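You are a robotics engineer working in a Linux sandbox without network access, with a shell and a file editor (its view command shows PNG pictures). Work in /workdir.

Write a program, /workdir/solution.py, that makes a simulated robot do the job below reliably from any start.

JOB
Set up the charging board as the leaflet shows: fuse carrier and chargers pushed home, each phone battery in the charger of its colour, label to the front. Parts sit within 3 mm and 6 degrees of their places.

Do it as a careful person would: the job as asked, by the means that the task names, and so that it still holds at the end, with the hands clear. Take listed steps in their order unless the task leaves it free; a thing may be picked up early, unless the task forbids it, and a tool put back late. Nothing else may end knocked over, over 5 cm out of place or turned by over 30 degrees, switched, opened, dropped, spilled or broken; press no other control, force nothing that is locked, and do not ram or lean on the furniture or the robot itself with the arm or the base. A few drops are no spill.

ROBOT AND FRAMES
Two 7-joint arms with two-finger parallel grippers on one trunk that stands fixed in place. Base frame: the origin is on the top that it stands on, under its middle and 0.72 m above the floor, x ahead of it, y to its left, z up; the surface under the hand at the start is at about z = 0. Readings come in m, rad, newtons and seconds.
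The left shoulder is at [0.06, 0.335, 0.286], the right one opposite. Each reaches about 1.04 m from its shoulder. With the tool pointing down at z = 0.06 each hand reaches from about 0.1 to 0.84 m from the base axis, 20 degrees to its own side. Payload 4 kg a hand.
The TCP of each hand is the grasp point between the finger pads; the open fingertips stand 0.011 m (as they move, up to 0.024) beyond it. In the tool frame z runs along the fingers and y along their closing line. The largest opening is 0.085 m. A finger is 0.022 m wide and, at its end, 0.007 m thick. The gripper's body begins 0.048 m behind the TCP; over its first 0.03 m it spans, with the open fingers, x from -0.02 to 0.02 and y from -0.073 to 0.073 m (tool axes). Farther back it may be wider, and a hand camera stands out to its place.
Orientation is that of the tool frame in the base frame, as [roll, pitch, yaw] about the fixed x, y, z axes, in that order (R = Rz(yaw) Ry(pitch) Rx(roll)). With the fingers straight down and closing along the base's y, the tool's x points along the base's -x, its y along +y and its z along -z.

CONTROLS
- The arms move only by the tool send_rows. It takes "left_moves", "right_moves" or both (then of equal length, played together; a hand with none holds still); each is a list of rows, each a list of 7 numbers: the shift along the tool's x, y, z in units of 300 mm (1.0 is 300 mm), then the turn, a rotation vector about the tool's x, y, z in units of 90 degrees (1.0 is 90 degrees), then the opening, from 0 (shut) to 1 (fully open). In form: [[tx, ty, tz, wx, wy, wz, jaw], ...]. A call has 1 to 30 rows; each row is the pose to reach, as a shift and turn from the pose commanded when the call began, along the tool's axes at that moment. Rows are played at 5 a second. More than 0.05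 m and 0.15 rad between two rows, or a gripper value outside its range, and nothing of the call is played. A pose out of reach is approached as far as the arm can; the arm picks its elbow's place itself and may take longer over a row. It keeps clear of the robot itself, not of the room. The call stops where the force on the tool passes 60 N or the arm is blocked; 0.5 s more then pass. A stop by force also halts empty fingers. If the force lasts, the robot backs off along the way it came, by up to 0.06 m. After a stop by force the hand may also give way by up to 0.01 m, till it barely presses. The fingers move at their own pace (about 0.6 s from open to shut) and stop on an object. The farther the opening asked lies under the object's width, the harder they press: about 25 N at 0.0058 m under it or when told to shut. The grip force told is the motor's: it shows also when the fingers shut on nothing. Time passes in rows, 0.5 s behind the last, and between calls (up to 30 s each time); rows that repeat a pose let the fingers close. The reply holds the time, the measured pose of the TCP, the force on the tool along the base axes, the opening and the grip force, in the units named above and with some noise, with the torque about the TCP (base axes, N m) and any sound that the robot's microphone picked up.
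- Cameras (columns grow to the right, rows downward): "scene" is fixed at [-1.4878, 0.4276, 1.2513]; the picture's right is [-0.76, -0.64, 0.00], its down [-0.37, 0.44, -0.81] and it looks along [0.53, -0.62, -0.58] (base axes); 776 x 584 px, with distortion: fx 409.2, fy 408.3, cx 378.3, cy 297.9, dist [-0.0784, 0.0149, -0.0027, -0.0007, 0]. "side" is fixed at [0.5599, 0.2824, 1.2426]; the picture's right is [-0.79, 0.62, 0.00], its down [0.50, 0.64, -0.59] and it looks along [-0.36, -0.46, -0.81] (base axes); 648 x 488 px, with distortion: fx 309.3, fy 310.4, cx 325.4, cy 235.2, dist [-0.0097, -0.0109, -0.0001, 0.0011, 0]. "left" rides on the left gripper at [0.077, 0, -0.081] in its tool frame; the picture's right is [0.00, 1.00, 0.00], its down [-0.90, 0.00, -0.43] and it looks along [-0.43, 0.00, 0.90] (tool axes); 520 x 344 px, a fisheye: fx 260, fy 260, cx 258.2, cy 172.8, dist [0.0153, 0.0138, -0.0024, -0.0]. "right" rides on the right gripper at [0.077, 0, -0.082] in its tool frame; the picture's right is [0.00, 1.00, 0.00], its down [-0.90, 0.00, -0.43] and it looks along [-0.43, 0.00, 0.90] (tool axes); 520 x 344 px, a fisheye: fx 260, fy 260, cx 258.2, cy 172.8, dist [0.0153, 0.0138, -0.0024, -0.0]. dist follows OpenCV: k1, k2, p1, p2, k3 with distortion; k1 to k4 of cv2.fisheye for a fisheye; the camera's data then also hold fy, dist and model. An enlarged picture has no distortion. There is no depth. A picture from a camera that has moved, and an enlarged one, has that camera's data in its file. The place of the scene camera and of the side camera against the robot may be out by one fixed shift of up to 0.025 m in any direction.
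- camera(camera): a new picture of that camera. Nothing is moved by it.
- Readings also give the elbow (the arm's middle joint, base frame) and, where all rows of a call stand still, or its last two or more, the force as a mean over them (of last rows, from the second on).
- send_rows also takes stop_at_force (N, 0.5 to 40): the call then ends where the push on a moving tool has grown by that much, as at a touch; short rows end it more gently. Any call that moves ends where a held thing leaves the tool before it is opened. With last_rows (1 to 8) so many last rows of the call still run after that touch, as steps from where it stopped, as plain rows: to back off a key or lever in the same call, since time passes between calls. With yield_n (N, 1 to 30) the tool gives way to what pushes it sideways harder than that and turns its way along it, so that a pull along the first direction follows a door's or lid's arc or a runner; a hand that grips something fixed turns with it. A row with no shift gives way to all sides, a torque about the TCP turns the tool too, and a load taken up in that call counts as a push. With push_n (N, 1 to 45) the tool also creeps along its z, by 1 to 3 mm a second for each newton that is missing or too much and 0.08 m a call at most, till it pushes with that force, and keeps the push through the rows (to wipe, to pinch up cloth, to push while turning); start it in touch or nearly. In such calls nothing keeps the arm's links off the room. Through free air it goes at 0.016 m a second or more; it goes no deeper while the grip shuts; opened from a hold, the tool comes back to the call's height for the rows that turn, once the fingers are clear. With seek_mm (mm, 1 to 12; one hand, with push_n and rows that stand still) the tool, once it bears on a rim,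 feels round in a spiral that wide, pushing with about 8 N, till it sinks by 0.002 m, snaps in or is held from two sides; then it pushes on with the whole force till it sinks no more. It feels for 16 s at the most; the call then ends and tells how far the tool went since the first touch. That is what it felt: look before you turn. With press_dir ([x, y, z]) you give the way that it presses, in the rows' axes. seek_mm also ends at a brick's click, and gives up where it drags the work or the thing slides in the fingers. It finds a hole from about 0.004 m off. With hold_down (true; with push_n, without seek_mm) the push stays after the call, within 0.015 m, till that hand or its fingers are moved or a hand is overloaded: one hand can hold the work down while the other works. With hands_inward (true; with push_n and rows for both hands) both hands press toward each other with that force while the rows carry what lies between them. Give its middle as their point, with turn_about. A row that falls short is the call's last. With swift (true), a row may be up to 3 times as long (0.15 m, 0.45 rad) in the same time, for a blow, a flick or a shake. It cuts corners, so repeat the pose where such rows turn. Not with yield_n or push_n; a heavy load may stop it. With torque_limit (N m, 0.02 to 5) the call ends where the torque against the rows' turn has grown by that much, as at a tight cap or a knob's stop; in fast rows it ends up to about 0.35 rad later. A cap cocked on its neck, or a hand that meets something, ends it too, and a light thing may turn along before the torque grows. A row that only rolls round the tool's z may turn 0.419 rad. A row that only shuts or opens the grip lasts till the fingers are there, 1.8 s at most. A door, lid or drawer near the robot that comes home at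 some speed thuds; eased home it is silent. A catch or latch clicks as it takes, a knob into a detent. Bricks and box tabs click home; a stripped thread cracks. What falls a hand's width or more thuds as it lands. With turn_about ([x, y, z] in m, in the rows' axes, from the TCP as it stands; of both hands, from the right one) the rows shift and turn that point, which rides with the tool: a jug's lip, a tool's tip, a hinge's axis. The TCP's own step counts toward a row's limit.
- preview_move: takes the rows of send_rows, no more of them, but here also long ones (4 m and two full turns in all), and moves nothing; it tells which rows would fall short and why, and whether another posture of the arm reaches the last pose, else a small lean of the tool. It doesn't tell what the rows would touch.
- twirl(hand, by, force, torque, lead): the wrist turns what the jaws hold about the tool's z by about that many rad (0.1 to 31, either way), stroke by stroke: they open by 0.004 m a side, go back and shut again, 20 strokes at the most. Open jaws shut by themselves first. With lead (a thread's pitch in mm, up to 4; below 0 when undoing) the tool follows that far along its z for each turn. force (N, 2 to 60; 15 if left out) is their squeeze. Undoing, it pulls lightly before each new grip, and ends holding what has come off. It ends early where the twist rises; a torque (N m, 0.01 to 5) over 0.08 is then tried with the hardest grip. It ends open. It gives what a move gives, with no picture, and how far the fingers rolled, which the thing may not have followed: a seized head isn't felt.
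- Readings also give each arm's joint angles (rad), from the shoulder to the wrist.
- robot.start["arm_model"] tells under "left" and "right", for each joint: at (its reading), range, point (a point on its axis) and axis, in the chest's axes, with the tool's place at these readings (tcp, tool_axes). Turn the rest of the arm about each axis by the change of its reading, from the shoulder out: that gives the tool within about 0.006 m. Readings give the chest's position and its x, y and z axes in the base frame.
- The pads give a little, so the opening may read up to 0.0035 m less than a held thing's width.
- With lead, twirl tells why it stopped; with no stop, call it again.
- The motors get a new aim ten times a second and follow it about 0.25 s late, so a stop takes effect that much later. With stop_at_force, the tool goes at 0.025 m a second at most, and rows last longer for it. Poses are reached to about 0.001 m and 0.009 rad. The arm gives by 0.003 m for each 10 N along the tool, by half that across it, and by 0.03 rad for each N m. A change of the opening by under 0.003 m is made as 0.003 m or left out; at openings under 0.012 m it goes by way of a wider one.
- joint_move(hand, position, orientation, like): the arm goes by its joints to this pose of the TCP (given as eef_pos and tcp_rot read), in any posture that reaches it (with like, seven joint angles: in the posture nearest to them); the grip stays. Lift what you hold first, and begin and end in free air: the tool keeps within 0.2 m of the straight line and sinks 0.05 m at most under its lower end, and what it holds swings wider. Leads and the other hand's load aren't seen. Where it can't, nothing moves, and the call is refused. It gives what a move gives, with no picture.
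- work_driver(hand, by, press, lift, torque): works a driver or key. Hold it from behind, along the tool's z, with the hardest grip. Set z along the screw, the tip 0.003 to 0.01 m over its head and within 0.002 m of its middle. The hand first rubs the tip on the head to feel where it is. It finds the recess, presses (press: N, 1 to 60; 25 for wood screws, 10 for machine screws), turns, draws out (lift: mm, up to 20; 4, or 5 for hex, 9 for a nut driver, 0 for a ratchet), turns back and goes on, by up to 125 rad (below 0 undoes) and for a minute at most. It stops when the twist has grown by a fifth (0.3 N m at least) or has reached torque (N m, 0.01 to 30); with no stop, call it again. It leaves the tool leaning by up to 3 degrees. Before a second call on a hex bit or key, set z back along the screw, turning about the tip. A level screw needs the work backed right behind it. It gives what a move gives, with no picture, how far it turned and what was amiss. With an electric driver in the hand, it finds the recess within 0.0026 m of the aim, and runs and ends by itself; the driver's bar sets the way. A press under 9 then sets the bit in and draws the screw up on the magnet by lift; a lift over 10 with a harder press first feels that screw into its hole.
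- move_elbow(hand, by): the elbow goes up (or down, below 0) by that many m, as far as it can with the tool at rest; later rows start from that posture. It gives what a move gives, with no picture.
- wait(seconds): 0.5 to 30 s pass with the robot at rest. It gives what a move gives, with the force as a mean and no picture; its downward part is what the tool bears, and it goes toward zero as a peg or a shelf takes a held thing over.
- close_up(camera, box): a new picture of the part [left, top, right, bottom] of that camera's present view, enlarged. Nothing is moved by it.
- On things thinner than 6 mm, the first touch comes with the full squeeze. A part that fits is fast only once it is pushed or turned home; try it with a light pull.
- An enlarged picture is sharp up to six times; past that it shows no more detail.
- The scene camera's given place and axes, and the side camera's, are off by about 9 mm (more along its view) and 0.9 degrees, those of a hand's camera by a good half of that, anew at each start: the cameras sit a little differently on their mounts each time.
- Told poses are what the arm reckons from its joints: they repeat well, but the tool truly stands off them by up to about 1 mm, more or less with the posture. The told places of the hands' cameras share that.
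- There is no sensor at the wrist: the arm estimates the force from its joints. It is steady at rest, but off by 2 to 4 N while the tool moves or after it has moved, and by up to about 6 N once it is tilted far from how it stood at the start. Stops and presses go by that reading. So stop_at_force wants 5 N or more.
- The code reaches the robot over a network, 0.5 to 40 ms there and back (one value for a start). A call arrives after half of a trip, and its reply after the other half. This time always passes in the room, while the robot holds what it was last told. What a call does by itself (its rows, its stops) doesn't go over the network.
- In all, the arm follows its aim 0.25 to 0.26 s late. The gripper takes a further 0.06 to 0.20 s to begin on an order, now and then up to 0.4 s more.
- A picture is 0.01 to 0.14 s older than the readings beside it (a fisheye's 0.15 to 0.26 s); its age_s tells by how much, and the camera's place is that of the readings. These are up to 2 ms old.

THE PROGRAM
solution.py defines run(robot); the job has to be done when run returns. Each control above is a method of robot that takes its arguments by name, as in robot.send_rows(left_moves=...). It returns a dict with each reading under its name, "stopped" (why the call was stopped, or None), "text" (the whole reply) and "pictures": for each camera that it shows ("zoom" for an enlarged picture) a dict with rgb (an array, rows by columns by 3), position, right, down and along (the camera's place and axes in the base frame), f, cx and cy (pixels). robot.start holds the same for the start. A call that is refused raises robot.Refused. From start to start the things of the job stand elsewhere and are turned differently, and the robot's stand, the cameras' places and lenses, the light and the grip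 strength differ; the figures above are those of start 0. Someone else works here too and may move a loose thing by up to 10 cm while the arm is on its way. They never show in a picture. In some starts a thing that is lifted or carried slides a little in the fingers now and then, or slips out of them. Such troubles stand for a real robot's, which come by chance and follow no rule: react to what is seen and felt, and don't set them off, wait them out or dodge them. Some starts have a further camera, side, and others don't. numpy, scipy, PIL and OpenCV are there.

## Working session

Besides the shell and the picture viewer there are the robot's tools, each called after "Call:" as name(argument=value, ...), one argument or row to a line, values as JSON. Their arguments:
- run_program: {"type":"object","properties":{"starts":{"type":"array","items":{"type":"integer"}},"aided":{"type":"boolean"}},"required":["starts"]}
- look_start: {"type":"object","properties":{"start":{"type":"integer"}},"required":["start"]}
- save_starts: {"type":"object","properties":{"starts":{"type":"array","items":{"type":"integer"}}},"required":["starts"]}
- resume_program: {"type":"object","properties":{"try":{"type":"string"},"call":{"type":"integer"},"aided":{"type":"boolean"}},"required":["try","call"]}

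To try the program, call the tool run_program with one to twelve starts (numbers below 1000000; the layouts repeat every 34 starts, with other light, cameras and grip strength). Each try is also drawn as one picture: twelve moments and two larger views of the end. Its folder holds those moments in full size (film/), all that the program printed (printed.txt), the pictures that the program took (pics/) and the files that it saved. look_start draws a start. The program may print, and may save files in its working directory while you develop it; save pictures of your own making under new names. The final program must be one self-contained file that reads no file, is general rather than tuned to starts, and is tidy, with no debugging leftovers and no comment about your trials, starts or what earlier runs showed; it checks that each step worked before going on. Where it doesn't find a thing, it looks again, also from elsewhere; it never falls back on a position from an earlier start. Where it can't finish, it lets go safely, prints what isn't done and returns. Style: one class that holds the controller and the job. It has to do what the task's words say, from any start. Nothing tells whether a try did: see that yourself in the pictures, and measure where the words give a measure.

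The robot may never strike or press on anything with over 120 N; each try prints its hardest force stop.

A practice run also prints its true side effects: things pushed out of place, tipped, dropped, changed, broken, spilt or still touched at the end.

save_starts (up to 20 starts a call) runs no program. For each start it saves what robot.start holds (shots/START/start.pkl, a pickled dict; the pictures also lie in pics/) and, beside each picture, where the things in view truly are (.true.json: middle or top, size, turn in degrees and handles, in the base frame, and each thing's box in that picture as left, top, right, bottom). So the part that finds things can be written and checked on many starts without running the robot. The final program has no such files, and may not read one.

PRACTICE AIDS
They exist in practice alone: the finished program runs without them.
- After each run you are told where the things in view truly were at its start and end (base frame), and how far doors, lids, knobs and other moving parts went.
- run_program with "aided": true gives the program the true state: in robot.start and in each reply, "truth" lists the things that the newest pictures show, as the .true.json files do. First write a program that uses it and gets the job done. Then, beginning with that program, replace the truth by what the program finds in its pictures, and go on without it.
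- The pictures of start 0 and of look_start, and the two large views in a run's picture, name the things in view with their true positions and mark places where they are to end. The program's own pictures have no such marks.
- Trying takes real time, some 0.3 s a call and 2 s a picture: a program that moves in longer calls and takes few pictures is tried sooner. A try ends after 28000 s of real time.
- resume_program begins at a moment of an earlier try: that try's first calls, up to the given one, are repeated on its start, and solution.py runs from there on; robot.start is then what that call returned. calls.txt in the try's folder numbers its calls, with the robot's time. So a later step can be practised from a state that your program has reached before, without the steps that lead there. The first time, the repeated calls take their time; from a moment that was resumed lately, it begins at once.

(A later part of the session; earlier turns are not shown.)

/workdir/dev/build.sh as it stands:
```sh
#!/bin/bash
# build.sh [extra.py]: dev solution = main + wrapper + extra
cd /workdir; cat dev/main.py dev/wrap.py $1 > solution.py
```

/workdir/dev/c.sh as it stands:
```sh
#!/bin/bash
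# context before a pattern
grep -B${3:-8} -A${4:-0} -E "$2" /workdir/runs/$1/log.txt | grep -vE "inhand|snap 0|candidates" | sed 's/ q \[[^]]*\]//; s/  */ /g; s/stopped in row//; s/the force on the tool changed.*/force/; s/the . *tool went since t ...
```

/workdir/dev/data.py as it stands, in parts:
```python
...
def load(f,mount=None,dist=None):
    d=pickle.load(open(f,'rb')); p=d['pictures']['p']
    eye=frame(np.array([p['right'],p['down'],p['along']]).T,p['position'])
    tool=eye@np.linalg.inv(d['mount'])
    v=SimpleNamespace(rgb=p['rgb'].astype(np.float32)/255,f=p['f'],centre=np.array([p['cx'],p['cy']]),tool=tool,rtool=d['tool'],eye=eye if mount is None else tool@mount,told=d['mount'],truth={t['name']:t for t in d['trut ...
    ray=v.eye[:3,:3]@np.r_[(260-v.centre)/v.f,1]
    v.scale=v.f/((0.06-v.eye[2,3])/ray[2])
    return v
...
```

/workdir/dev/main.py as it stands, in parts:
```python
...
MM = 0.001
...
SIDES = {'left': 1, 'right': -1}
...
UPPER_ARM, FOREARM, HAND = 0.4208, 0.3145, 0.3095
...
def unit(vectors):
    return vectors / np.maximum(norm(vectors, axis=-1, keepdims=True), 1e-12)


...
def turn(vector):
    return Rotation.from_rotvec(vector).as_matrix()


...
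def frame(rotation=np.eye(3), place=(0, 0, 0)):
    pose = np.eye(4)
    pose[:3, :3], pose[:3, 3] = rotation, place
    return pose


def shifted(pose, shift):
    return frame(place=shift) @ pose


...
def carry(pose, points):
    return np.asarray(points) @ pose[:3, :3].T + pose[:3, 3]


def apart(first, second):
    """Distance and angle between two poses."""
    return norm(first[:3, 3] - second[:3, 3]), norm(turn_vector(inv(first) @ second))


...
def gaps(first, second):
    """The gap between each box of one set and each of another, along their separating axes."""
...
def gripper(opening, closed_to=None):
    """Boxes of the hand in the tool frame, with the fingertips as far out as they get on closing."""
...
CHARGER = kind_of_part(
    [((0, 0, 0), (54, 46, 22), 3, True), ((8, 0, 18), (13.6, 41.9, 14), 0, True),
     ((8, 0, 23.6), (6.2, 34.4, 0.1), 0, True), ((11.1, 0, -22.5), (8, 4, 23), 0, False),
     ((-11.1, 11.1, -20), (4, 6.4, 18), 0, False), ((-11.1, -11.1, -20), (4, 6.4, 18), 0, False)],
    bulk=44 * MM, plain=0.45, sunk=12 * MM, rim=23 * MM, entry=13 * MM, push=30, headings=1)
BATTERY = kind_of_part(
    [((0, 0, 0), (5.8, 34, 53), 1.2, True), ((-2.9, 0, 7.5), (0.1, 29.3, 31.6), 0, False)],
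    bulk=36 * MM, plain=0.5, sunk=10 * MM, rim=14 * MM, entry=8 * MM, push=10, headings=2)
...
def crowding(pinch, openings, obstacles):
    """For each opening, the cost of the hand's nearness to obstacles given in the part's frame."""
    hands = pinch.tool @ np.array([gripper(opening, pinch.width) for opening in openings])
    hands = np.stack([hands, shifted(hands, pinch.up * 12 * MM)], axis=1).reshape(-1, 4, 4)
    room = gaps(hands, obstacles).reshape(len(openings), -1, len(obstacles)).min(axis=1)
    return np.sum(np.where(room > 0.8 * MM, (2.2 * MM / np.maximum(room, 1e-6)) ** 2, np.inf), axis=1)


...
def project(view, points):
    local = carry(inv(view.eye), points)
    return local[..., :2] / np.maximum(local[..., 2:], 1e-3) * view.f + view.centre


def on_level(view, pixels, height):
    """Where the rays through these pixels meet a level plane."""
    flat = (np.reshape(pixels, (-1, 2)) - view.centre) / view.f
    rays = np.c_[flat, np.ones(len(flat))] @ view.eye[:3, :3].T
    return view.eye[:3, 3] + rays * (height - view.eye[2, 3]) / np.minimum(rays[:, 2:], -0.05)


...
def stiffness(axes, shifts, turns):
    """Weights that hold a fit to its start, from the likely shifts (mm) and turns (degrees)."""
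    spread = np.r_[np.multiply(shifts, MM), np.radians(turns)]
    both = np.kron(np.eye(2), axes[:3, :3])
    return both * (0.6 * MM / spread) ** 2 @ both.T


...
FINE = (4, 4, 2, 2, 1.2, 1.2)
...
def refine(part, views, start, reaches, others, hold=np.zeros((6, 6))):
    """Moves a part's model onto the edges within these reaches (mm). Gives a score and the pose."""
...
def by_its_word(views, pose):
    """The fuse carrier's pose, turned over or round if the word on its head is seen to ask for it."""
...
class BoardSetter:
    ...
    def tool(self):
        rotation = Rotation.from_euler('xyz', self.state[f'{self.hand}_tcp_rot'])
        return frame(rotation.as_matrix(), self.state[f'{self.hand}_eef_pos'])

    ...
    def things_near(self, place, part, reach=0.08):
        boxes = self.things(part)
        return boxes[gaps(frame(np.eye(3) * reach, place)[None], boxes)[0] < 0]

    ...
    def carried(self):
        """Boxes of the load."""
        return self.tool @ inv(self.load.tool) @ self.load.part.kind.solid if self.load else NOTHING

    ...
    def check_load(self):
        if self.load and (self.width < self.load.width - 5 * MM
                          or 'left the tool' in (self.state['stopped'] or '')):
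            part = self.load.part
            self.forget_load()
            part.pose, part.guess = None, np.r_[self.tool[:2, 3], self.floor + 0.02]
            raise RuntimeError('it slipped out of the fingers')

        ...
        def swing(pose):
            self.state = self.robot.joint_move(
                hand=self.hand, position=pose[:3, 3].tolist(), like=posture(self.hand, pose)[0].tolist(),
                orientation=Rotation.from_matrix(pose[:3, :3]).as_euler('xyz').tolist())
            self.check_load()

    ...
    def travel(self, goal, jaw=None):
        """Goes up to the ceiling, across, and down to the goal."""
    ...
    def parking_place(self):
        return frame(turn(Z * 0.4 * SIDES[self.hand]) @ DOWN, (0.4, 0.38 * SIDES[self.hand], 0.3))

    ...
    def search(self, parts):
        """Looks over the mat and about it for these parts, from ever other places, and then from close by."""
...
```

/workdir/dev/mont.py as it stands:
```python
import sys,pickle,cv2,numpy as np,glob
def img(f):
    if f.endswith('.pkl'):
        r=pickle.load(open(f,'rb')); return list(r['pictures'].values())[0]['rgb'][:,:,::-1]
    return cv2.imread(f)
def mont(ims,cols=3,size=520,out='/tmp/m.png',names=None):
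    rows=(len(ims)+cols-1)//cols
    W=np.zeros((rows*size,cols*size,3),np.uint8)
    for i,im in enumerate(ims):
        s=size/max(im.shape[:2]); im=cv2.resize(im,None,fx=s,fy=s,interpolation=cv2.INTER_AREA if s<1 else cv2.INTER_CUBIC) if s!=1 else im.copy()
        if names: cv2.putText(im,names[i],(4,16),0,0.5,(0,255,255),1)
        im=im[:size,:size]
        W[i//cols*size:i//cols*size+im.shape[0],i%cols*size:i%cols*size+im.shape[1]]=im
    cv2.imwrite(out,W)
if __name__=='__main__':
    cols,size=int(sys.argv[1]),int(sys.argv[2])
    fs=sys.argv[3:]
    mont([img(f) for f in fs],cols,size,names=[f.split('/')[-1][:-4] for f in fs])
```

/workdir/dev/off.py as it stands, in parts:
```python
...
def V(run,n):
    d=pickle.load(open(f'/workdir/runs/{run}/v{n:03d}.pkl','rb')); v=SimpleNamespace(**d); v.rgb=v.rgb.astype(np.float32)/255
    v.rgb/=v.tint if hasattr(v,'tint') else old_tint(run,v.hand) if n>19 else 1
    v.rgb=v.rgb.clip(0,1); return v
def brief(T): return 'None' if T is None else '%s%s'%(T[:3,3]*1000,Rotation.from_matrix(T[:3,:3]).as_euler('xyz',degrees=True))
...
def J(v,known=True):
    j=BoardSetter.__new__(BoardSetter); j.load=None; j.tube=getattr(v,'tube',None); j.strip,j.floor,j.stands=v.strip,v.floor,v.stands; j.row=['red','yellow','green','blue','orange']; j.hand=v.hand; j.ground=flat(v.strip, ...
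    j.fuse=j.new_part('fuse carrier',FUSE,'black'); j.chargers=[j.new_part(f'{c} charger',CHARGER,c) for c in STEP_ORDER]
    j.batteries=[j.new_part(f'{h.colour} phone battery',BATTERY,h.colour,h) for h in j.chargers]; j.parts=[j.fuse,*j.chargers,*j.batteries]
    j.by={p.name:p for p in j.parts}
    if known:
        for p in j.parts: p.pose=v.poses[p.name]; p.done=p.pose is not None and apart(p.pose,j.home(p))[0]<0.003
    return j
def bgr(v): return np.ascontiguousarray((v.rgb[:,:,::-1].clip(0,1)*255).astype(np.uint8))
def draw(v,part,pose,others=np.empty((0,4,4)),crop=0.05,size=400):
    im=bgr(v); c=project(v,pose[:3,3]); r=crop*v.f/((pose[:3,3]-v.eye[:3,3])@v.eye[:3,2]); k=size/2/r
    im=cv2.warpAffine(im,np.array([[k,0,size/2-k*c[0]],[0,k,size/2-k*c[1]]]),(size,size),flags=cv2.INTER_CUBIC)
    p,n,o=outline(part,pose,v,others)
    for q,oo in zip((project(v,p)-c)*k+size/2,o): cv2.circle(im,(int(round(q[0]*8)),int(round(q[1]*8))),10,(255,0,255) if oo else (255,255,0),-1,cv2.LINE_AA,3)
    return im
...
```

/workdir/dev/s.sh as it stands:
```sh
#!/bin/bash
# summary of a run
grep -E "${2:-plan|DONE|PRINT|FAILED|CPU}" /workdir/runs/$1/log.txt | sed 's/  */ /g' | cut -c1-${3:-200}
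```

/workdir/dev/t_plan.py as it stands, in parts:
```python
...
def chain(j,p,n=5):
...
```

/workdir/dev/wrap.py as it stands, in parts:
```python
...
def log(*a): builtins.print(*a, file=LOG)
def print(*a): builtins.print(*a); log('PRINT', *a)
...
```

View /workdir/start0/pics/000_side.png

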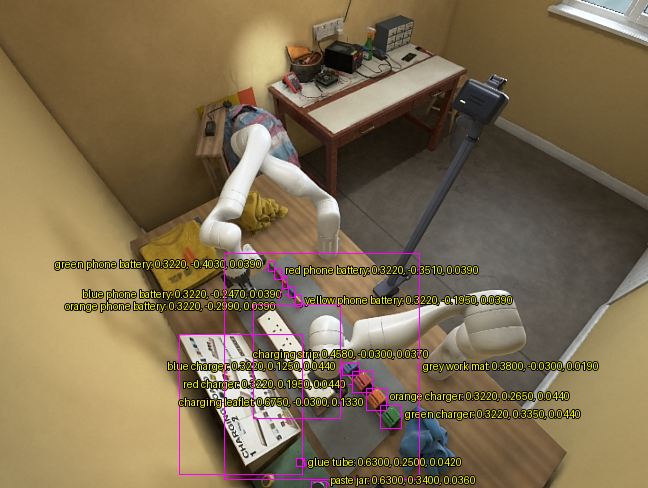

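```bash
cd /workdir && dev/c.sh 026_start33 'PRINT orange phone battery: it does not' 52 14 210
```

```text
 remeasure 0.0s orange phone battery True 0.67 [ 468. -142.5 110.1][-0. 0.1 -0.3] c[ 468. -142.5 110.1] TRUE [ 468. -143. 111.] yaw 0.0 tilt 0
 .1546 2190.3 6 r [ 469. -142.8 132.4] F [1.1, -1.2, -2.7] w48.0 el0.59 {'stop_at_force': 8} 
 .1547 2191.7 1 r [ 469. -142.8 132.6] F [1.3, -1.1, -2.3] w34.1 el0.59 
 .1548 2193.1 4 r [ 469.4 -142.4 152.2] F [0.6, -0.8, -2.1] w34.1 el0.60 
 pick 0.1s [ 1. 0. 22.5][180. -15. 180.]
 .1549 2194.2 3 r [ 468.9 -141.9 210.9] F [0.4, -0.2, -1.8] w34.1 el0.61 
 .1551 2195.2 2 r [ 465.3 -142. 211.4] F [0.6, -0.4, -1.4] w34.1 el0.62 
 check_grip 0.1s grip [ 1. 0. 22.5][180. -15. 180.] c[ 464.3 -142.2 188.7] TRUE [ 464. -142. 189.] yaw 0.0 tilt 0
 remeasure 0.0s orange charger True 0.40 [ 456.6 -142.6 72.6][ 0. 0. -0.2] c[ 456.6 -142.6 68.1] TRUE [ 460. -143. 69.] yaw 0.0 tilt 0
 check_seat 0.0s True home [ 464.6 -142.7 110.2][ 0. 0. -0.2]
 .1554 2200.0 10 r [ 466. -142.8 146.7] F [0.6, -0.5, -0.4] w34.1 el0.60 {'stop_at_force': 8} [" 9 (right hand): force
 .1555 2200.9 2 r [ 465.8 -142.4 186.7] F [0.0, -0.6, -1.5] w34.1 el0.61 
 .1556 2203.4 6 r [ 458. -143.4 143.2] F [0.7, -0.5, -1.1] w34.1 el0.60 {'stop_at_force': 8} 
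 .1557 2204.4 2 r [ 458.7 -143.3 183.1] F [-0.1, 0.2, -2.1] w34.1 el0.61 
 gauge_grip 0.0s [ 1. 0. 19.][180. -15. 180.]
 check_grip 0.1s grip [ 0.3 -0. 23.7][180. -14.7 179.9] c[ 457.4 -142.8 159.4] TRUE [ 457. -143. 161.] yaw 0.0 tilt 0
 remeasure 0.0s orange charger True 0.39 [ 456.5 -142.6 72.2][ 0. 0. -0.2] c[ 456.5 -142.6 67.7] TRUE [ 460. -143. 69.] yaw 0.0 tilt 0
 check_seat 0.0s True home [ 464.4 -142.7 110.2][ 0. 0. -0.2]
 .1560 2208.3 7 r [ 465.4 -142.3 146.8] F [1.8, -1.1, -0.5] w34.1 el0.60 {'stop_at_force': 8} [" 7 (right hand): force
 .1561 2212.9 1 r [ 467.7 -141.7 132.6] F [1.8, -0.4, -1.0] w34.1 el0.59 {'push_n': 9, 'seek_mm': 4} ['the right tool went since the first touch: [0.0023, 0.0006, -0.0139]', ' 1 (right hand): it sank and bears 
 .1562 2215.1 8 r [ 467.8 -141.7 132.5] F [-0.1, -0.7, 10.4] w34.1 el0.59 {'push_n': 10} 
 .1563 2216.4 1 r [ 467.7 -141.8 132.5] F [1.1, -0.4, -2.0] w47.7 el0.59 
 .1564 2217.3 2 r [ 467.3 -142. 167.3] F [-0.6, -0.7, -1.0] w48.0 el0.61 
 insert 0.3s 
 .1565 2218.3 2 r [ 466.8 -142.4 184.4] F [1.3, -0.6, -2.1] w48.0 el0.61 
 .1567 2219.4 3 r [ 454.2 -212.4 207.2] F [1.0, 0.3, -1.6] w85.3 el0.67 
 .1571 2222.0 5 r [455.6 -72.5 208.5] F [0.4, -0.8, -0.5] w85.3 el0.64 
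 recognise orange phone battery [278, 279] [ 468.1 -141.7 108.8] 0.78 [ 467.9 -142.4 110.5][-0. -0.2 -0.3]
 inspect 1.6s orange phone battery True [ 467.9 -142.4 110.5][-0. -0.2 -0.3] c[ 467.9 -142.4 110.5] TRUE [ 468. -142. 111.] yaw 0.0 tilt 0
PRINT orange phone battery: it does not look seated; looking again
 let_go 0.0s 
 .1575 2225.6 2 r [442.5 -72.5 172.8] F [1.1, -1.3, -0.5] w85.3 el0.64 
 .1579 2228.2 5 r [ 441.3 -213.8 173.7] F [2.5, 0.0, -0.9] w85.3 el0.67 
 recognise orange charger [280, 281] [ 456.5 -142.6 72.2] 0.52 [ 460.2 -142.4 72.5][ 0. -0.7 0. ]
 remeasure 0.0s orange phone battery True 0.77 [ 468. -142.1 110.2][ 0. -0.2 -0.4] c[ 468. -142.1 110.2] TRUE [ 468. -142. 111.] yaw 0.0 tilt 0
 inspect 2.7s orange charger True [ 460.2 -142.4 72.5][ 0. -0.7 0. ] c[ 460.3 -142.4 68. ] TRUE [ 460. -143. 69.] yaw 0.0 tilt 0
 check_strip 2.7s [460.3 -10.4 61.7][0. 0. 0.]
 .1583 2232.9 2 r [ 454.9 -212.7 209.3] F [1.6, 0.2, -0.9] w85.3 el0.67 
 .1587 2235.5 5 r [455. -72.2 209.8] F [0.4, -1.0, -2.1] w85.3 el0.64 
```

```bash
cd /workdir && dev/s.sh 026_start28 'fuse' 200 | grep -v candid | tail -12; ls runs/026_start28 | grep -v pkl
```

```text
 INJECT drop fuse carrier [ 440.5 -361.9 133.3][-180. -0.3 -179.5]
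PRINT fuse carrier: it slipped out of the fingers; looking again
 recognise fuse carrier [52, 53] [ 439.9 -362.5 31.8] 0.38 [ 443.2 -370.2 44.2][ -34.4 1.6 -174. ]
 recognise fuse carrier [52, 53] [ 438.9 -372.5 39.8] 0.38 [ 442.7 -370.4 45. ][ -1.7 -11.4 165.4]
 recognise fuse carrier [52, 53] [ 453.9 -381.5 4.8] 0.15 [ 446.6 -372.1 22.7][-90. -0. 73.2]
 recognise fuse carrier [52, 53] [ 423.9 -336.5 96.8] 0.09 [ 426.8 -342.8 91.1][73.3 33.5 97.4]
 inspect 5.0s fuse carrier True [ 443.2 -370.2 44.2][34.4 -1.6 6. ] c[ 442.9 -365.1 36.8] TRUE [ 441. -365. 39.] yaw 0.0 tilt 27
 plan 0.6s fuse carrier right cost 3.1 open 35.8 rest False grip [-0. 0. 20.][180. 0. 180.] target [ 460.4 -196.9 69.8][ 0. 0. -0.2]
 remeasure 0.0s fuse carrier True 0.44 [ 443.2 -369.2 44.4][34.4 -1.5 6. ] c[ 442.9 -364.1 36.9] TRUE [ 441. -365. 39.] yaw 0.0 tilt 27
 recognise fuse carrier [56, 57] [ 462.8 -196.9 65.2] 0.55 [ 460.9 -196.9 69.5][1.9 0.2 1. ]
 inspect 1.2s fuse carrier True [ 460.9 -196.9 69.5][1.9 0.2 1. ] c[ 460.9 -196.6 60.5] TRUE [ 460. -196. 62.] yaw 1.0 tilt 0
 fit 9.7s DONE fuse carrier offset [-0.2 -0.1 -0.3][1.9 0.2 1.1] TRUE [ 460. -196. 62.] yaw 1.0 tilt 0
calls.txt
film
film.png
log.txt
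pics
printed.txt
solution.py
```

```bash
cd /workdir && dev/c.sh 026_start28 'DONE fuse' 24 0 330 | cut -c1-330; python3 - <<'EOF'
import glob,re,numpy as np
rows=[]
for d in sorted(glob.glob('/workdir/runs/02[0-6]*')):
    L=open(d+'/log.txt').read().split('\n')
    for i,l in enumerate(L):
        if l.strip().startswith('check_seat') and L[i-1].strip().startswith('remeasure'):
            m=re.search(r'(True|False) (\S+) .*c\[(.*?)\] TRUE \[(.*?)\]',L[i-1])
            if m:
                e=np.array(m[3].split(),float)-np.array(m[4].split(),float); rows.append((float(m[2]),np.linalg.norm(e[:2]),d[-11:]))
rows.sort()
print(len(rows)); 
for r in rows[:25]: print('%.2f %.1f %s'%r,end=' | ')
a=np.array([r[:2] for r in rows]); print('\n',np.percentile(a[:,0],[5,25,50,75]), [('%.2f %.1f'%r[:2]) for r in rows if r[1]>1.5])
EOF
```

```text
 check_grip 0.1s grip [ 0.6 0. 20.8][180. 0. 180.] c[ 460.7 -196.4 114. ] TRUE [ 458. -196. 119.] yaw 1.0 tilt 0
 check_seat 0.0s True home [ 461.1 -196.8 69.8][ 0. 0. -0.2]
 .253 286.2 7 r [ 463.3 -197. 91.9] F [2.3, -0.5, 1.2] w21.8 el0.62 {'stop_at_force': 8} [" 7 (right hand): force
 .254 288.3 8 r [ 463.2 -196.9 86. ] F [-1.1, -1.5, 29.5] w21.8 el0.62 {'push_n': 30} ['heard: snap']
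 .255 289.6 1 r [ 463.1 -197. 85.4] F [-0.4, -0.9, 2.3] w35.9 el0.62 
 .256 290.6 2 r [ 460.2 -197.7 113.1] F [-0.6, -0.9, -0.1] w35.5 el0.63 
 insert 0.2s 
 .257 291.5 2 r [ 459.5 -198.1 119.7] F [-0.1, -0.6, -1.2] w35.5 el0.63 
 .259 292.9 4 r [ 450. -266.7 164.1] F [0.7, 0.8, 1.5] w85.0 el0.66 
 .263 295.5 5 r [ 449.5 -127.2 164.6] F [-0.8, -1.0, -0.2] w85.0 el0.64 
 recognise fuse carrier [56, 57] [ 462.8 -196.9 65.2] 0.55 [ 460.9 -196.9 69.5][1.9 0.2 1. ]
 inspect 1.2s fuse carrier True [ 460.9 -196.9 69.5][1.9 0.2 1. ] c[ 460.9 -196.6 60.5] TRUE [ 460. -196. 62.] yaw 1.0 tilt 0
 fit 9.7s DONE fuse carrier offset [-0.2 -0.1 -0.3][1.9 0.2 1.1] TRUE [ 460. -196. 62.] yaw 1.0 tilt 0Traceback (most recent call last):
  File "<stdin>", line 4, in <module>
FileNotFoundError: [Errno 2] No such file or directory: '/workdir/runs/025_start5/log.txt'
```

```bash
cd /workdir && python3 - <<'EOF'
import glob,re,numpy as np
rows=[]
for d in sorted(glob.glob('/workdir/runs/02[0-6]*/log.txt')):
    L=open(d).read().split('\n')
    for i,l in enumerate(L):
        if l.strip().startswith('check_seat') and L[i-1].strip().startswith('remeasure'):
            m=re.search(r'(True|False) (\S+) .*c\[(.*?)\] TRUE \[(.*?)\]',L[i-1])
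            if m:
                e=np.array(m[3].split(),float)-np.array(m[4].split(),float); rows.append((float(m[2]),np.linalg.norm(e[:2]),d[-19:-8]))
rows.sort()
print(len(rows)); 
for r in rows[:25]: print('%.2f %.1f %s'%r,end=' | ')
a=np.array([r[:2] for r in rows]); print('\n',np.percentile(a[:,0],[5,25,50,75]), [('%.2f %.1f %s'%r) for r in rows if r[1]>1.5])
EOF
grep -B4 'remeasure.*orange charger True 0.40 .*456.6' runs/026_start33/log.txt | grep snap; grep -B30 'remeasure.*orange charger True 0.40 .*456.6' runs/026_start33/log.txt | grep snap
```

```text
141
0.00 0.4 026_start32 | 0.00 1.1 024_start27 | 0.20 0.9 020_start11 | 0.23 1.2 020_start11 | 0.26 0.9 020_start11 | 0.26 1.1 020_start11 | 0.26 1.2 020_start11 | 0.27 0.5 020_start13 | 0.28 1.2 020_start11 | 0.29 0.3 020_start13 | 0.30 1.1 020_start11 | 0.32 1.4 020_start13 | 0.34 1.3 020_start13 | 0.35 0.3 026_start29 | 0.37 0.6 /020_start1 | 0.38 0.4 /020_start1 | 0.38 0.7 /020_start3 | 0.39 0.9 /020_start3 | 0.39 1.3 /020_start3 | 0.39 3.5 026_start33 | 0.40 0.8 /020_start1 | 0.40 0.9 /020_start1 | 0.40 3.4 026_start33 | 0.41 0.3 020_start13 | 0.41 1.1 021_start31 | 
 [0.27 0.46 0.51 0.59] ['0.39 3.5 026_start33', '0.40 3.4 026_start33', '0.41 1.5 024_start27', '0.41 2.9 026_start33', '0.45 1.6 /020_start3', '0.45 1.9 /021_start9', '0.46 4.4 026_start33', '0.47 2.4 026_start28', '0.51 1.7 022_start14', '0.53 1.8 026_start28', '0.55 1.7 026_start28', '0.55 1.7 026_start28', '0.55 2.3 024_start27', '0.56 2.4 026_start33', '0.58 1.5 022_start18', '0.60 1.5 022_start10', '0.61 2.2 026_start32', '0.62 2.0 024_start27', '0.62 2.1 /024_start5', '0.63 1.6 026_start32', '0.65 1.5 024_start24', '0.70 1.8 024_start24', '0.71 1.7 024_start33', '0.74 2.4 026_start32', '0.78 2.2 026_start33']
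  snap 0.0s v273
  snap 0.0s v274
  snap 0.0s v275
  snap 0.0s v276
```

```bash
cd /workdir && cat > /tmp/a.py <<'EOF'
from off import *
ims=[]
for run,n in (('026_start33',276),('026_start33',277)):
    v=V(run,n); j=J(v); p=j.by['orange charger']
    ims.append(cv2.resize(bgr(v),(400,400)))
    for x in (456.5,460.2):
        pose=p.pose.copy(); pose[0,3]=x*MM
        ims.append(draw(v,p,pose))
mont(ims,3,400)
EOF
cd dev && python3 /tmp/a.py 2>&1 | tail -3 || true; PYTHONPATH=/workdir/dev python3 /tmp/a.py
```

```text
  File "/tmp/a.py", line 1, in <module>
    from off import *
ModuleNotFoundError: No module named 'off'Traceback (most recent call last):
  File "/tmp/a.py", line 1, in <module>
    from off import *
  File "/workdir/dev/off.py", line 3, in <module>
    import main as M
  File "/workdir/dev/main.py", line 10, in <module>
    import cv2
ModuleNotFoundError: No module named 'cv2'
```

View /tmp/m.png

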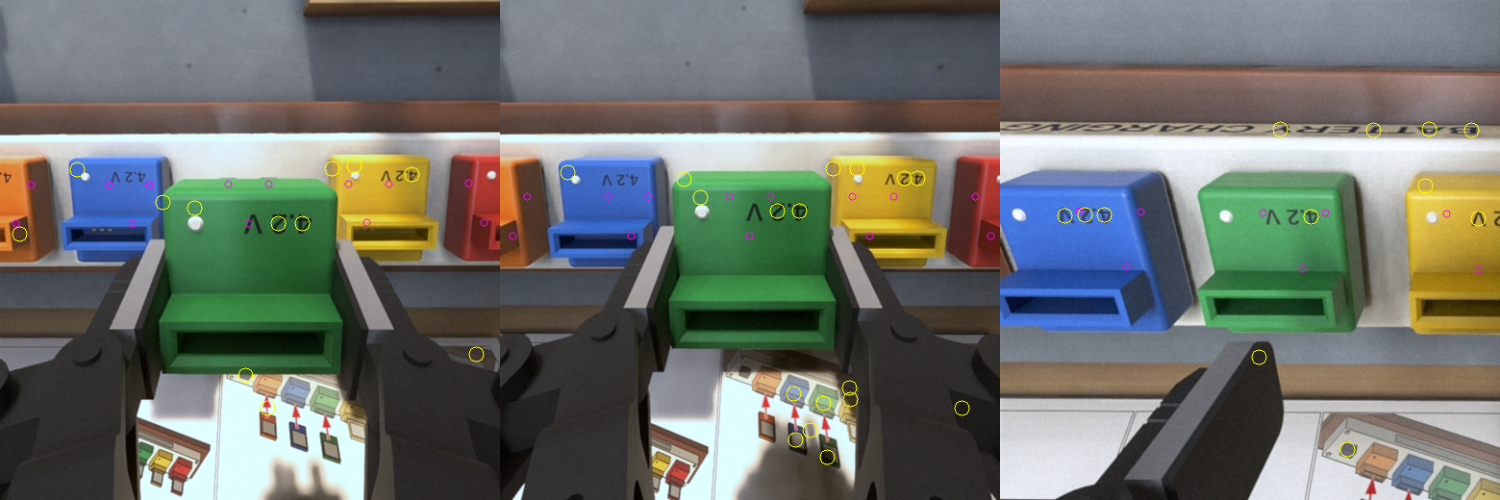

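```bash
cd /workdir/dev && cp /tmp/a.py tmp_a.py && python3 tmp_a.py
```

```text
(no output)
```

View /tmp/m.png

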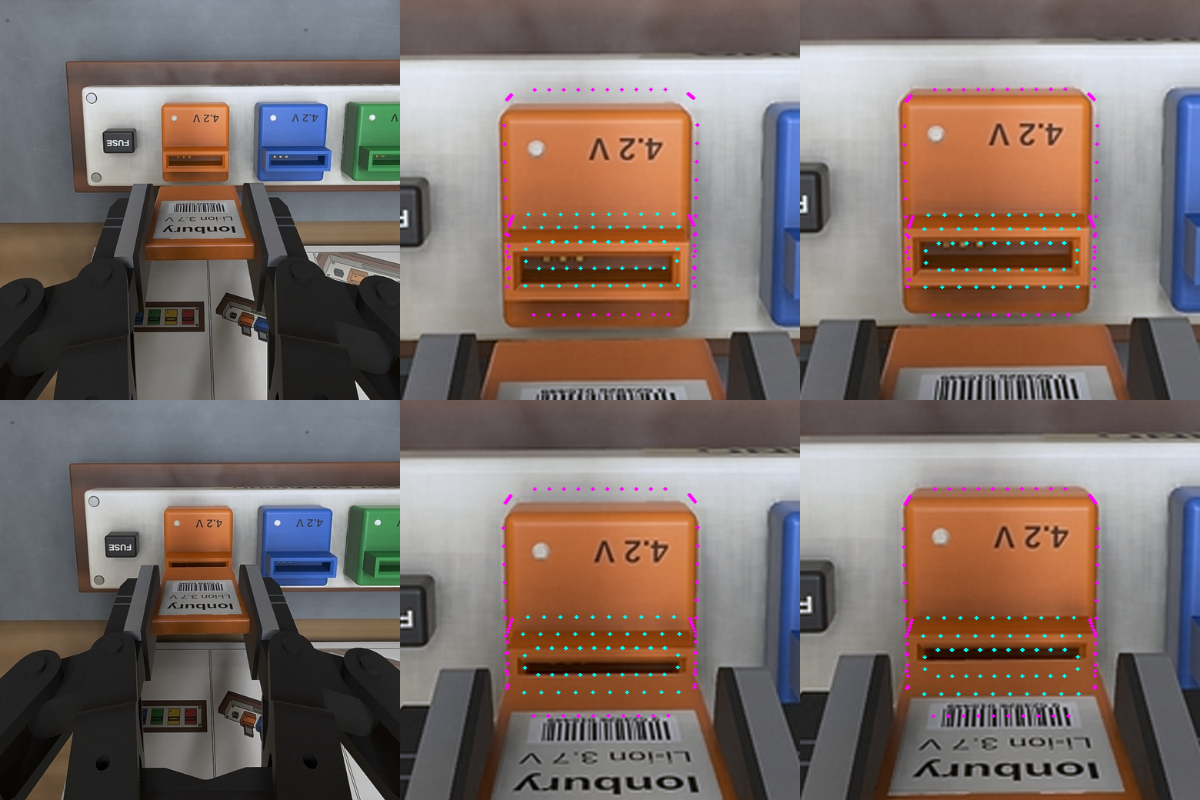

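```bash
cd /workdir/dev && cat > tmp_a.py <<'EOF'
from off import *
import glob,re
def trial(v,j,anchor,starts,reaches):
    home=j.home(anchor); others=np.r_[j.things_near(home[:3,3],anchor), j.carried()]
    hold=stiffness(home,(2,2,2),(0.3,0.3,0.5))
    return [refine(anchor,[v],shifted(home,np.array(s)*MM),reaches,others,hold) for s in starts]
res=[]
for d in sorted(glob.glob('/workdir/runs/02[0-6]*/log.txt')):
    run=d.split('/')[-2]; L=open(d).read().split('\n'); n=None
    for i,l in enumerate(L):
        if l.strip().startswith('snap'): n=int(l.split('v')[-1])
        if l.strip().startswith('check_seat') and L[i-1].strip().startswith('remeasure'):
            m=re.search(r'remeasure \S+ (\w+ charger) (True|False) (\S+) .*c\[(.*?)\] TRUE \[(.*?)\]',L[i-1])
            if not m: continue
            try: v=V(run,n)
            except FileNotFoundError: continue
            j=J(v); a=j.by[m[1]]; true=np.array(m[5].split(),float)
            p=j.by[v.load[0]]; p.held=True; j.load=SimpleNamespace(part=p,tool=v.load[1])
            def err(pose):
                slot=CHARGER.boxes[2,None,:3,3]; q=on_level(v,project(v,carry(pose,slot)),carry(j.home(a),slot)[0,2])[0]
                return (q[:2]/MM-[8,0]-true[:2])
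            out=[]
            for starts,reaches in (([(0,0,0)],FINE),([(0,0,0)],(8,)+FINE),([(0,0,0),(3,0,0),(-3,0,0)],FINE),([(0,0,0),(3,0,0),(-3,0,0),(0,3,0),(0,-3,0)],FINE[2:])):
                s,pose=max(trial(v,j,a,starts,reaches),key=lambda f:f[0]); out+=[s,norm(err(pose))]
            res.append(out)
            if max(out[1::2])>1.7: print(run,n,m[1],'start',(j.home(a)[:2,3]/MM-true[:2]),np.round(out,2).tolist())
res=np.array(res); print(len(res),np.round(res.mean(0),2).tolist(),np.round(res.max(0),2).tolist())
EOF
python3 tmp_a.py
```

```text
024_start27 126 yellow charger start [ 1.1 -1.3] [0.41, 1.75, 0.48, 1.74, 0.51, 1.78, 0.5, 0.88]
024_start27 169 blue charger start [-0.1 -1.1] [0.0, 1.1, 0.0, 1.1, 0.27, 3.43, 0.08, 3.57]
024_start5 181 red charger start [-0.1 -0.6] [0.52, 0.57, 0.52, 0.57, 0.53, 0.58, 0.55, 2.77]
026_start29 122 yellow charger start [-0.2  0.4] [0.35, 0.32, 0.5, 2.51, 0.48, 2.39, 0.51, 2.5]
026_start33 264 orange charger start [-0.6 -0.2] [0.56, 2.8, 0.57, 2.87, 0.57, 3.15, 0.57, 3.11]
026_start33 271 orange charger start [-2.8  0.2] [0.41, 2.84, 0.41, 2.84, 0.41, 2.84, 0.51, 0.26]
026_start33 272 orange charger start [-2.4  1.6] [0.46, 4.41, 0.46, 4.41, 0.46, 4.51, 0.46, 4.51]
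026_start33 276 orange charger start [-4.1  1.6] [0.4, 3.38, 0.57, 0.41, 0.57, 0.41, 0.57, 0.41]
026_start33 277 orange charger start [-3.4  0.3] [0.43, 3.71, 0.65, 0.4, 0.65, 0.39, 0.66, 0.4]
141 [0.54, 0.89, 0.55, 0.86, 0.55, 0.88, 0.55, 0.87] [0.82, 4.41, 0.82, 4.41, 0.82, 4.51, 0.82, 4.51]
```

```bash
cd /workdir && cp dev/main.py dev/main_v3.py && dev/e <<'EOF'
rep("""def posture(hand, tool):
""","""def shoulder(side):
    return np.array([0.06, 0.333 * side, 0.286])


def posture(hand, tool):
""")
rep("wrist = place - HAND * fingers - [0.06, 0.333 * side, 0.286]","wrist = place - HAND * fingers - shoulder(side)")
rep("""    lean = np.arccos(np.clip(-tools[:, 2, 2], -1, 1))
    wrists = tools[:, :3, 3] - HAND / 2 * tools[:, :3, 2]
    cost, usable = np.full(len(tools), np.inf), (lean < 1.1) & (SIDES[hand] * wrists[:, 1] > -0.22)
    low = tools[usable]
""","""    side, lean = SIDES[hand], np.arccos(np.clip(-tools[:, 2, 2], -1, 1))
    palms, wrists = (tools[:, :2, 3] - back * tools[:, :2, 2] for back in (HAND / 2, HAND))
    usable = ((lean < 1.1) & (side * palms[:, 1] > -0.22)
              & (norm(wrists - shoulder(-side)[:2], axis=1) > 0.25))
    cost, low = np.full(len(tools), np.inf), tools[usable]
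""")
rep("inward = unit(([0.06, 0.333 * SIDES[self.hand], 0] - self.tool[:3, 3]) * [1, 1, 0])",
    "inward = unit((shoulder(SIDES[self.hand]) - self.tool[:3, 3]) * [1, 1, 0])")
rep("""            if index not in crowded:
                crowded[index] = crowding(pinch, openings, obstacles[0])
""","""            if index not in crowded:
                shuts = gaps(pinch.tool @ gripper(pinch.width + MM), part.kind.solid).min() > 0
                crowded[index] = np.where(shuts, crowding(pinch, openings, obstacles[0]), np.inf)
""")
cut("    def swing_to(self, goal):","    def travel(",'''    def swing(self, goal, usual=True):
        """Goes by the joints, into the arm's usual posture or into any."""
        options = {'like': posture(self.hand, goal)[0].tolist()} if usual else {}
        self.state = self.robot.joint_move(
            hand=self.hand, position=goal[:3, 3].tolist(),
            orientation=Rotation.from_matrix(goal[:3, :3]).as_euler('xyz').tolist(), **options)
        self.check_load()

    def swing_to(self, goal):
        """Swings to the goal, if need be by way of the parking place or into an unusual posture."""
        for route in ([goal], [self.parking_place(), goal]):
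            with suppress(self.robot.Refused):
                for pose in route:
                    self.swing(pose)
                return
        self.swing(goal, usual=False)

''')
rep("from itertools import permutations, product\n","from contextlib import suppress\nfrom itertools import permutations, product\n")
rep("""        part.pose = by_its_word(views, pose) if part is self.fuse else pose
""","""        if part is self.fuse:
            pose = by_its_word(views, pose)
        elif part.kind is BATTERY and part.pose is not None and pose[2, 0] > 0.9:
            ways = (pose, pose @ frame(turn(X * np.pi)))  # on its label, both ends look alike
            pose = min(ways, key=lambda way: apart(way, part.pose)[1])
        part.pose = pose
""")
EOF
cat dev/t_plan.py | head -40
```

```text
import sys; sys.path.insert(0,'/workdir/dev')
from off import *
v=V('021_start15',52); j=J(v)
def chain(j,p,n=5):
    out=[]
    for _ in range(n):
        t=time.time()
        try: m=j.plan(p)
        except RuntimeError as e: out.append('NONE'); break
        out.append('%s%s %.0f (%.0fs)'%(m.hand[0],'R' if m.resting else 'S',m.cost,time.time()-t))
        p.pose=m.target
        if not m.resting:
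            if apart(m.target,j.home(p))[1]<0.1: out.append('ok'); break
    return ' > '.join(out)
if __name__=='__main__':
    print(brief(j.fuse.pose), chain(j,j.fuse))
    for p in j.parts[1:]: print(p.name, brief(p.pose), chain(j,p))
```

```bash
cd /workdir && python3 dev/t_plan.py; cat > dev/tmp_a.py <<'EOF'
from off import *
from t_plan import chain
import re
for run,name,pat in (('026_start32','red charger','lS9'),('026_start32','blue charger',0),('026_start33','yellow charger',0),('026_start33','green charger',0)):
    L=open(f'/workdir/runs/{run}/log.txt').read().split('\n'); n=None; seen=set()
    for i,l in enumerate(L):
        if l.strip().startswith('snap'): n=int(l.split('v')[-1])
        if l.startswith('PRINT '+name) and re.search('did not close|no way',l):
            v=V(run,n); j=J(v); p=j.by[name]; key=tuple((p.pose[:2,3]/0.02).round())
            if key in seen: continue
            seen.add(key); print(run,name,brief(p.pose),chain(j,p),flush=True)
EOF
cd dev; python3 tmp_a.py
```

```text
[ 421.  -368.2   19.7][ -1.9 -87.8 -36.2] rR 19 (15s) > rS 15 (0s) > rS 3 (1s) > ok
yellow charger [309.9  33.5  47.5][   0.1    0.2 -124.9] lS 3 (0s) > ok
red charger [322.1 194.9  47.9][0.  0.5 0.1] lS 3 (1s) > ok
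orange charger [322.2 265.1  47.7][0.1 0.4 0.1] lS 3 (0s) > ok
blue charger [322.2 125.   47.8][0.  0.1 0. ] lS 2 (0s) > ok
green charger [322.1 335.   48.1][-0.  -0.3  0. ] lS 3 (1s) > ok
yellow phone battery [ 321.8 -194.9   38.3][ 0.   0.2 -0.1] rS 4 (0s) > ok
red phone battery [ 322.  -351.2   38.6][-0.3 -0.1 -0.4] rS 5 (0s) > ok
orange phone battery [ 321.8 -298.7   38. ][ 0.1 -0.1  0.1] rS 4 (0s) > ok
blue phone battery [ 321.9 -246.8   38.2][-0.1 -0.1 -0.2] rS 2 (0s) > ok
green phone battery [ 322.  -403.    38.7][-0.  -0.2 -0. ] rS 2 (0s) > ok
026_start32 red charger [291.9 -79.8  38.1][ 74.  -89.8 -73.8] lS 10 (1s) > ok
026_start32 blue charger [351.5 -20.7  38.5][ 14.4 -89.4 -59.3] rR 15 (20s) > rS 14 (0s) > ok
026_start33 yellow charger [291.3 -79.6  37.8][ 169.2  -89.9 -169.3] lS 9 (1s) > ok
026_start33 yellow charger [289.9 -79.3  38.1][-78.5 -89.1 123.9] lR 12 (24s) > lS 9 (1s) > ok
026_start33 green charger [368.7 110.4  38.1][ 175.6  -89.6 -175.1] rR 15 (39s) > rS 15 (0s) > ok
```

```bash
cd /workdir && df -h . | tail -1; du -sh runs; rm -rf runs/00[4-9]* runs/01[5-9]* runs/025*; dev/build.sh; tail -3 solution.py
```

```text
/dev/vda        252G  8.2G   74G  11% /
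6.6G	runs
        log(traceback.format_exc()); builtins.print(traceback.format_exc()[-900:])
    log('CPU %.0f calls %d pictures %d' % (time.process_time(), DEV.calls, DEV.n))
CONFIG = {}
```

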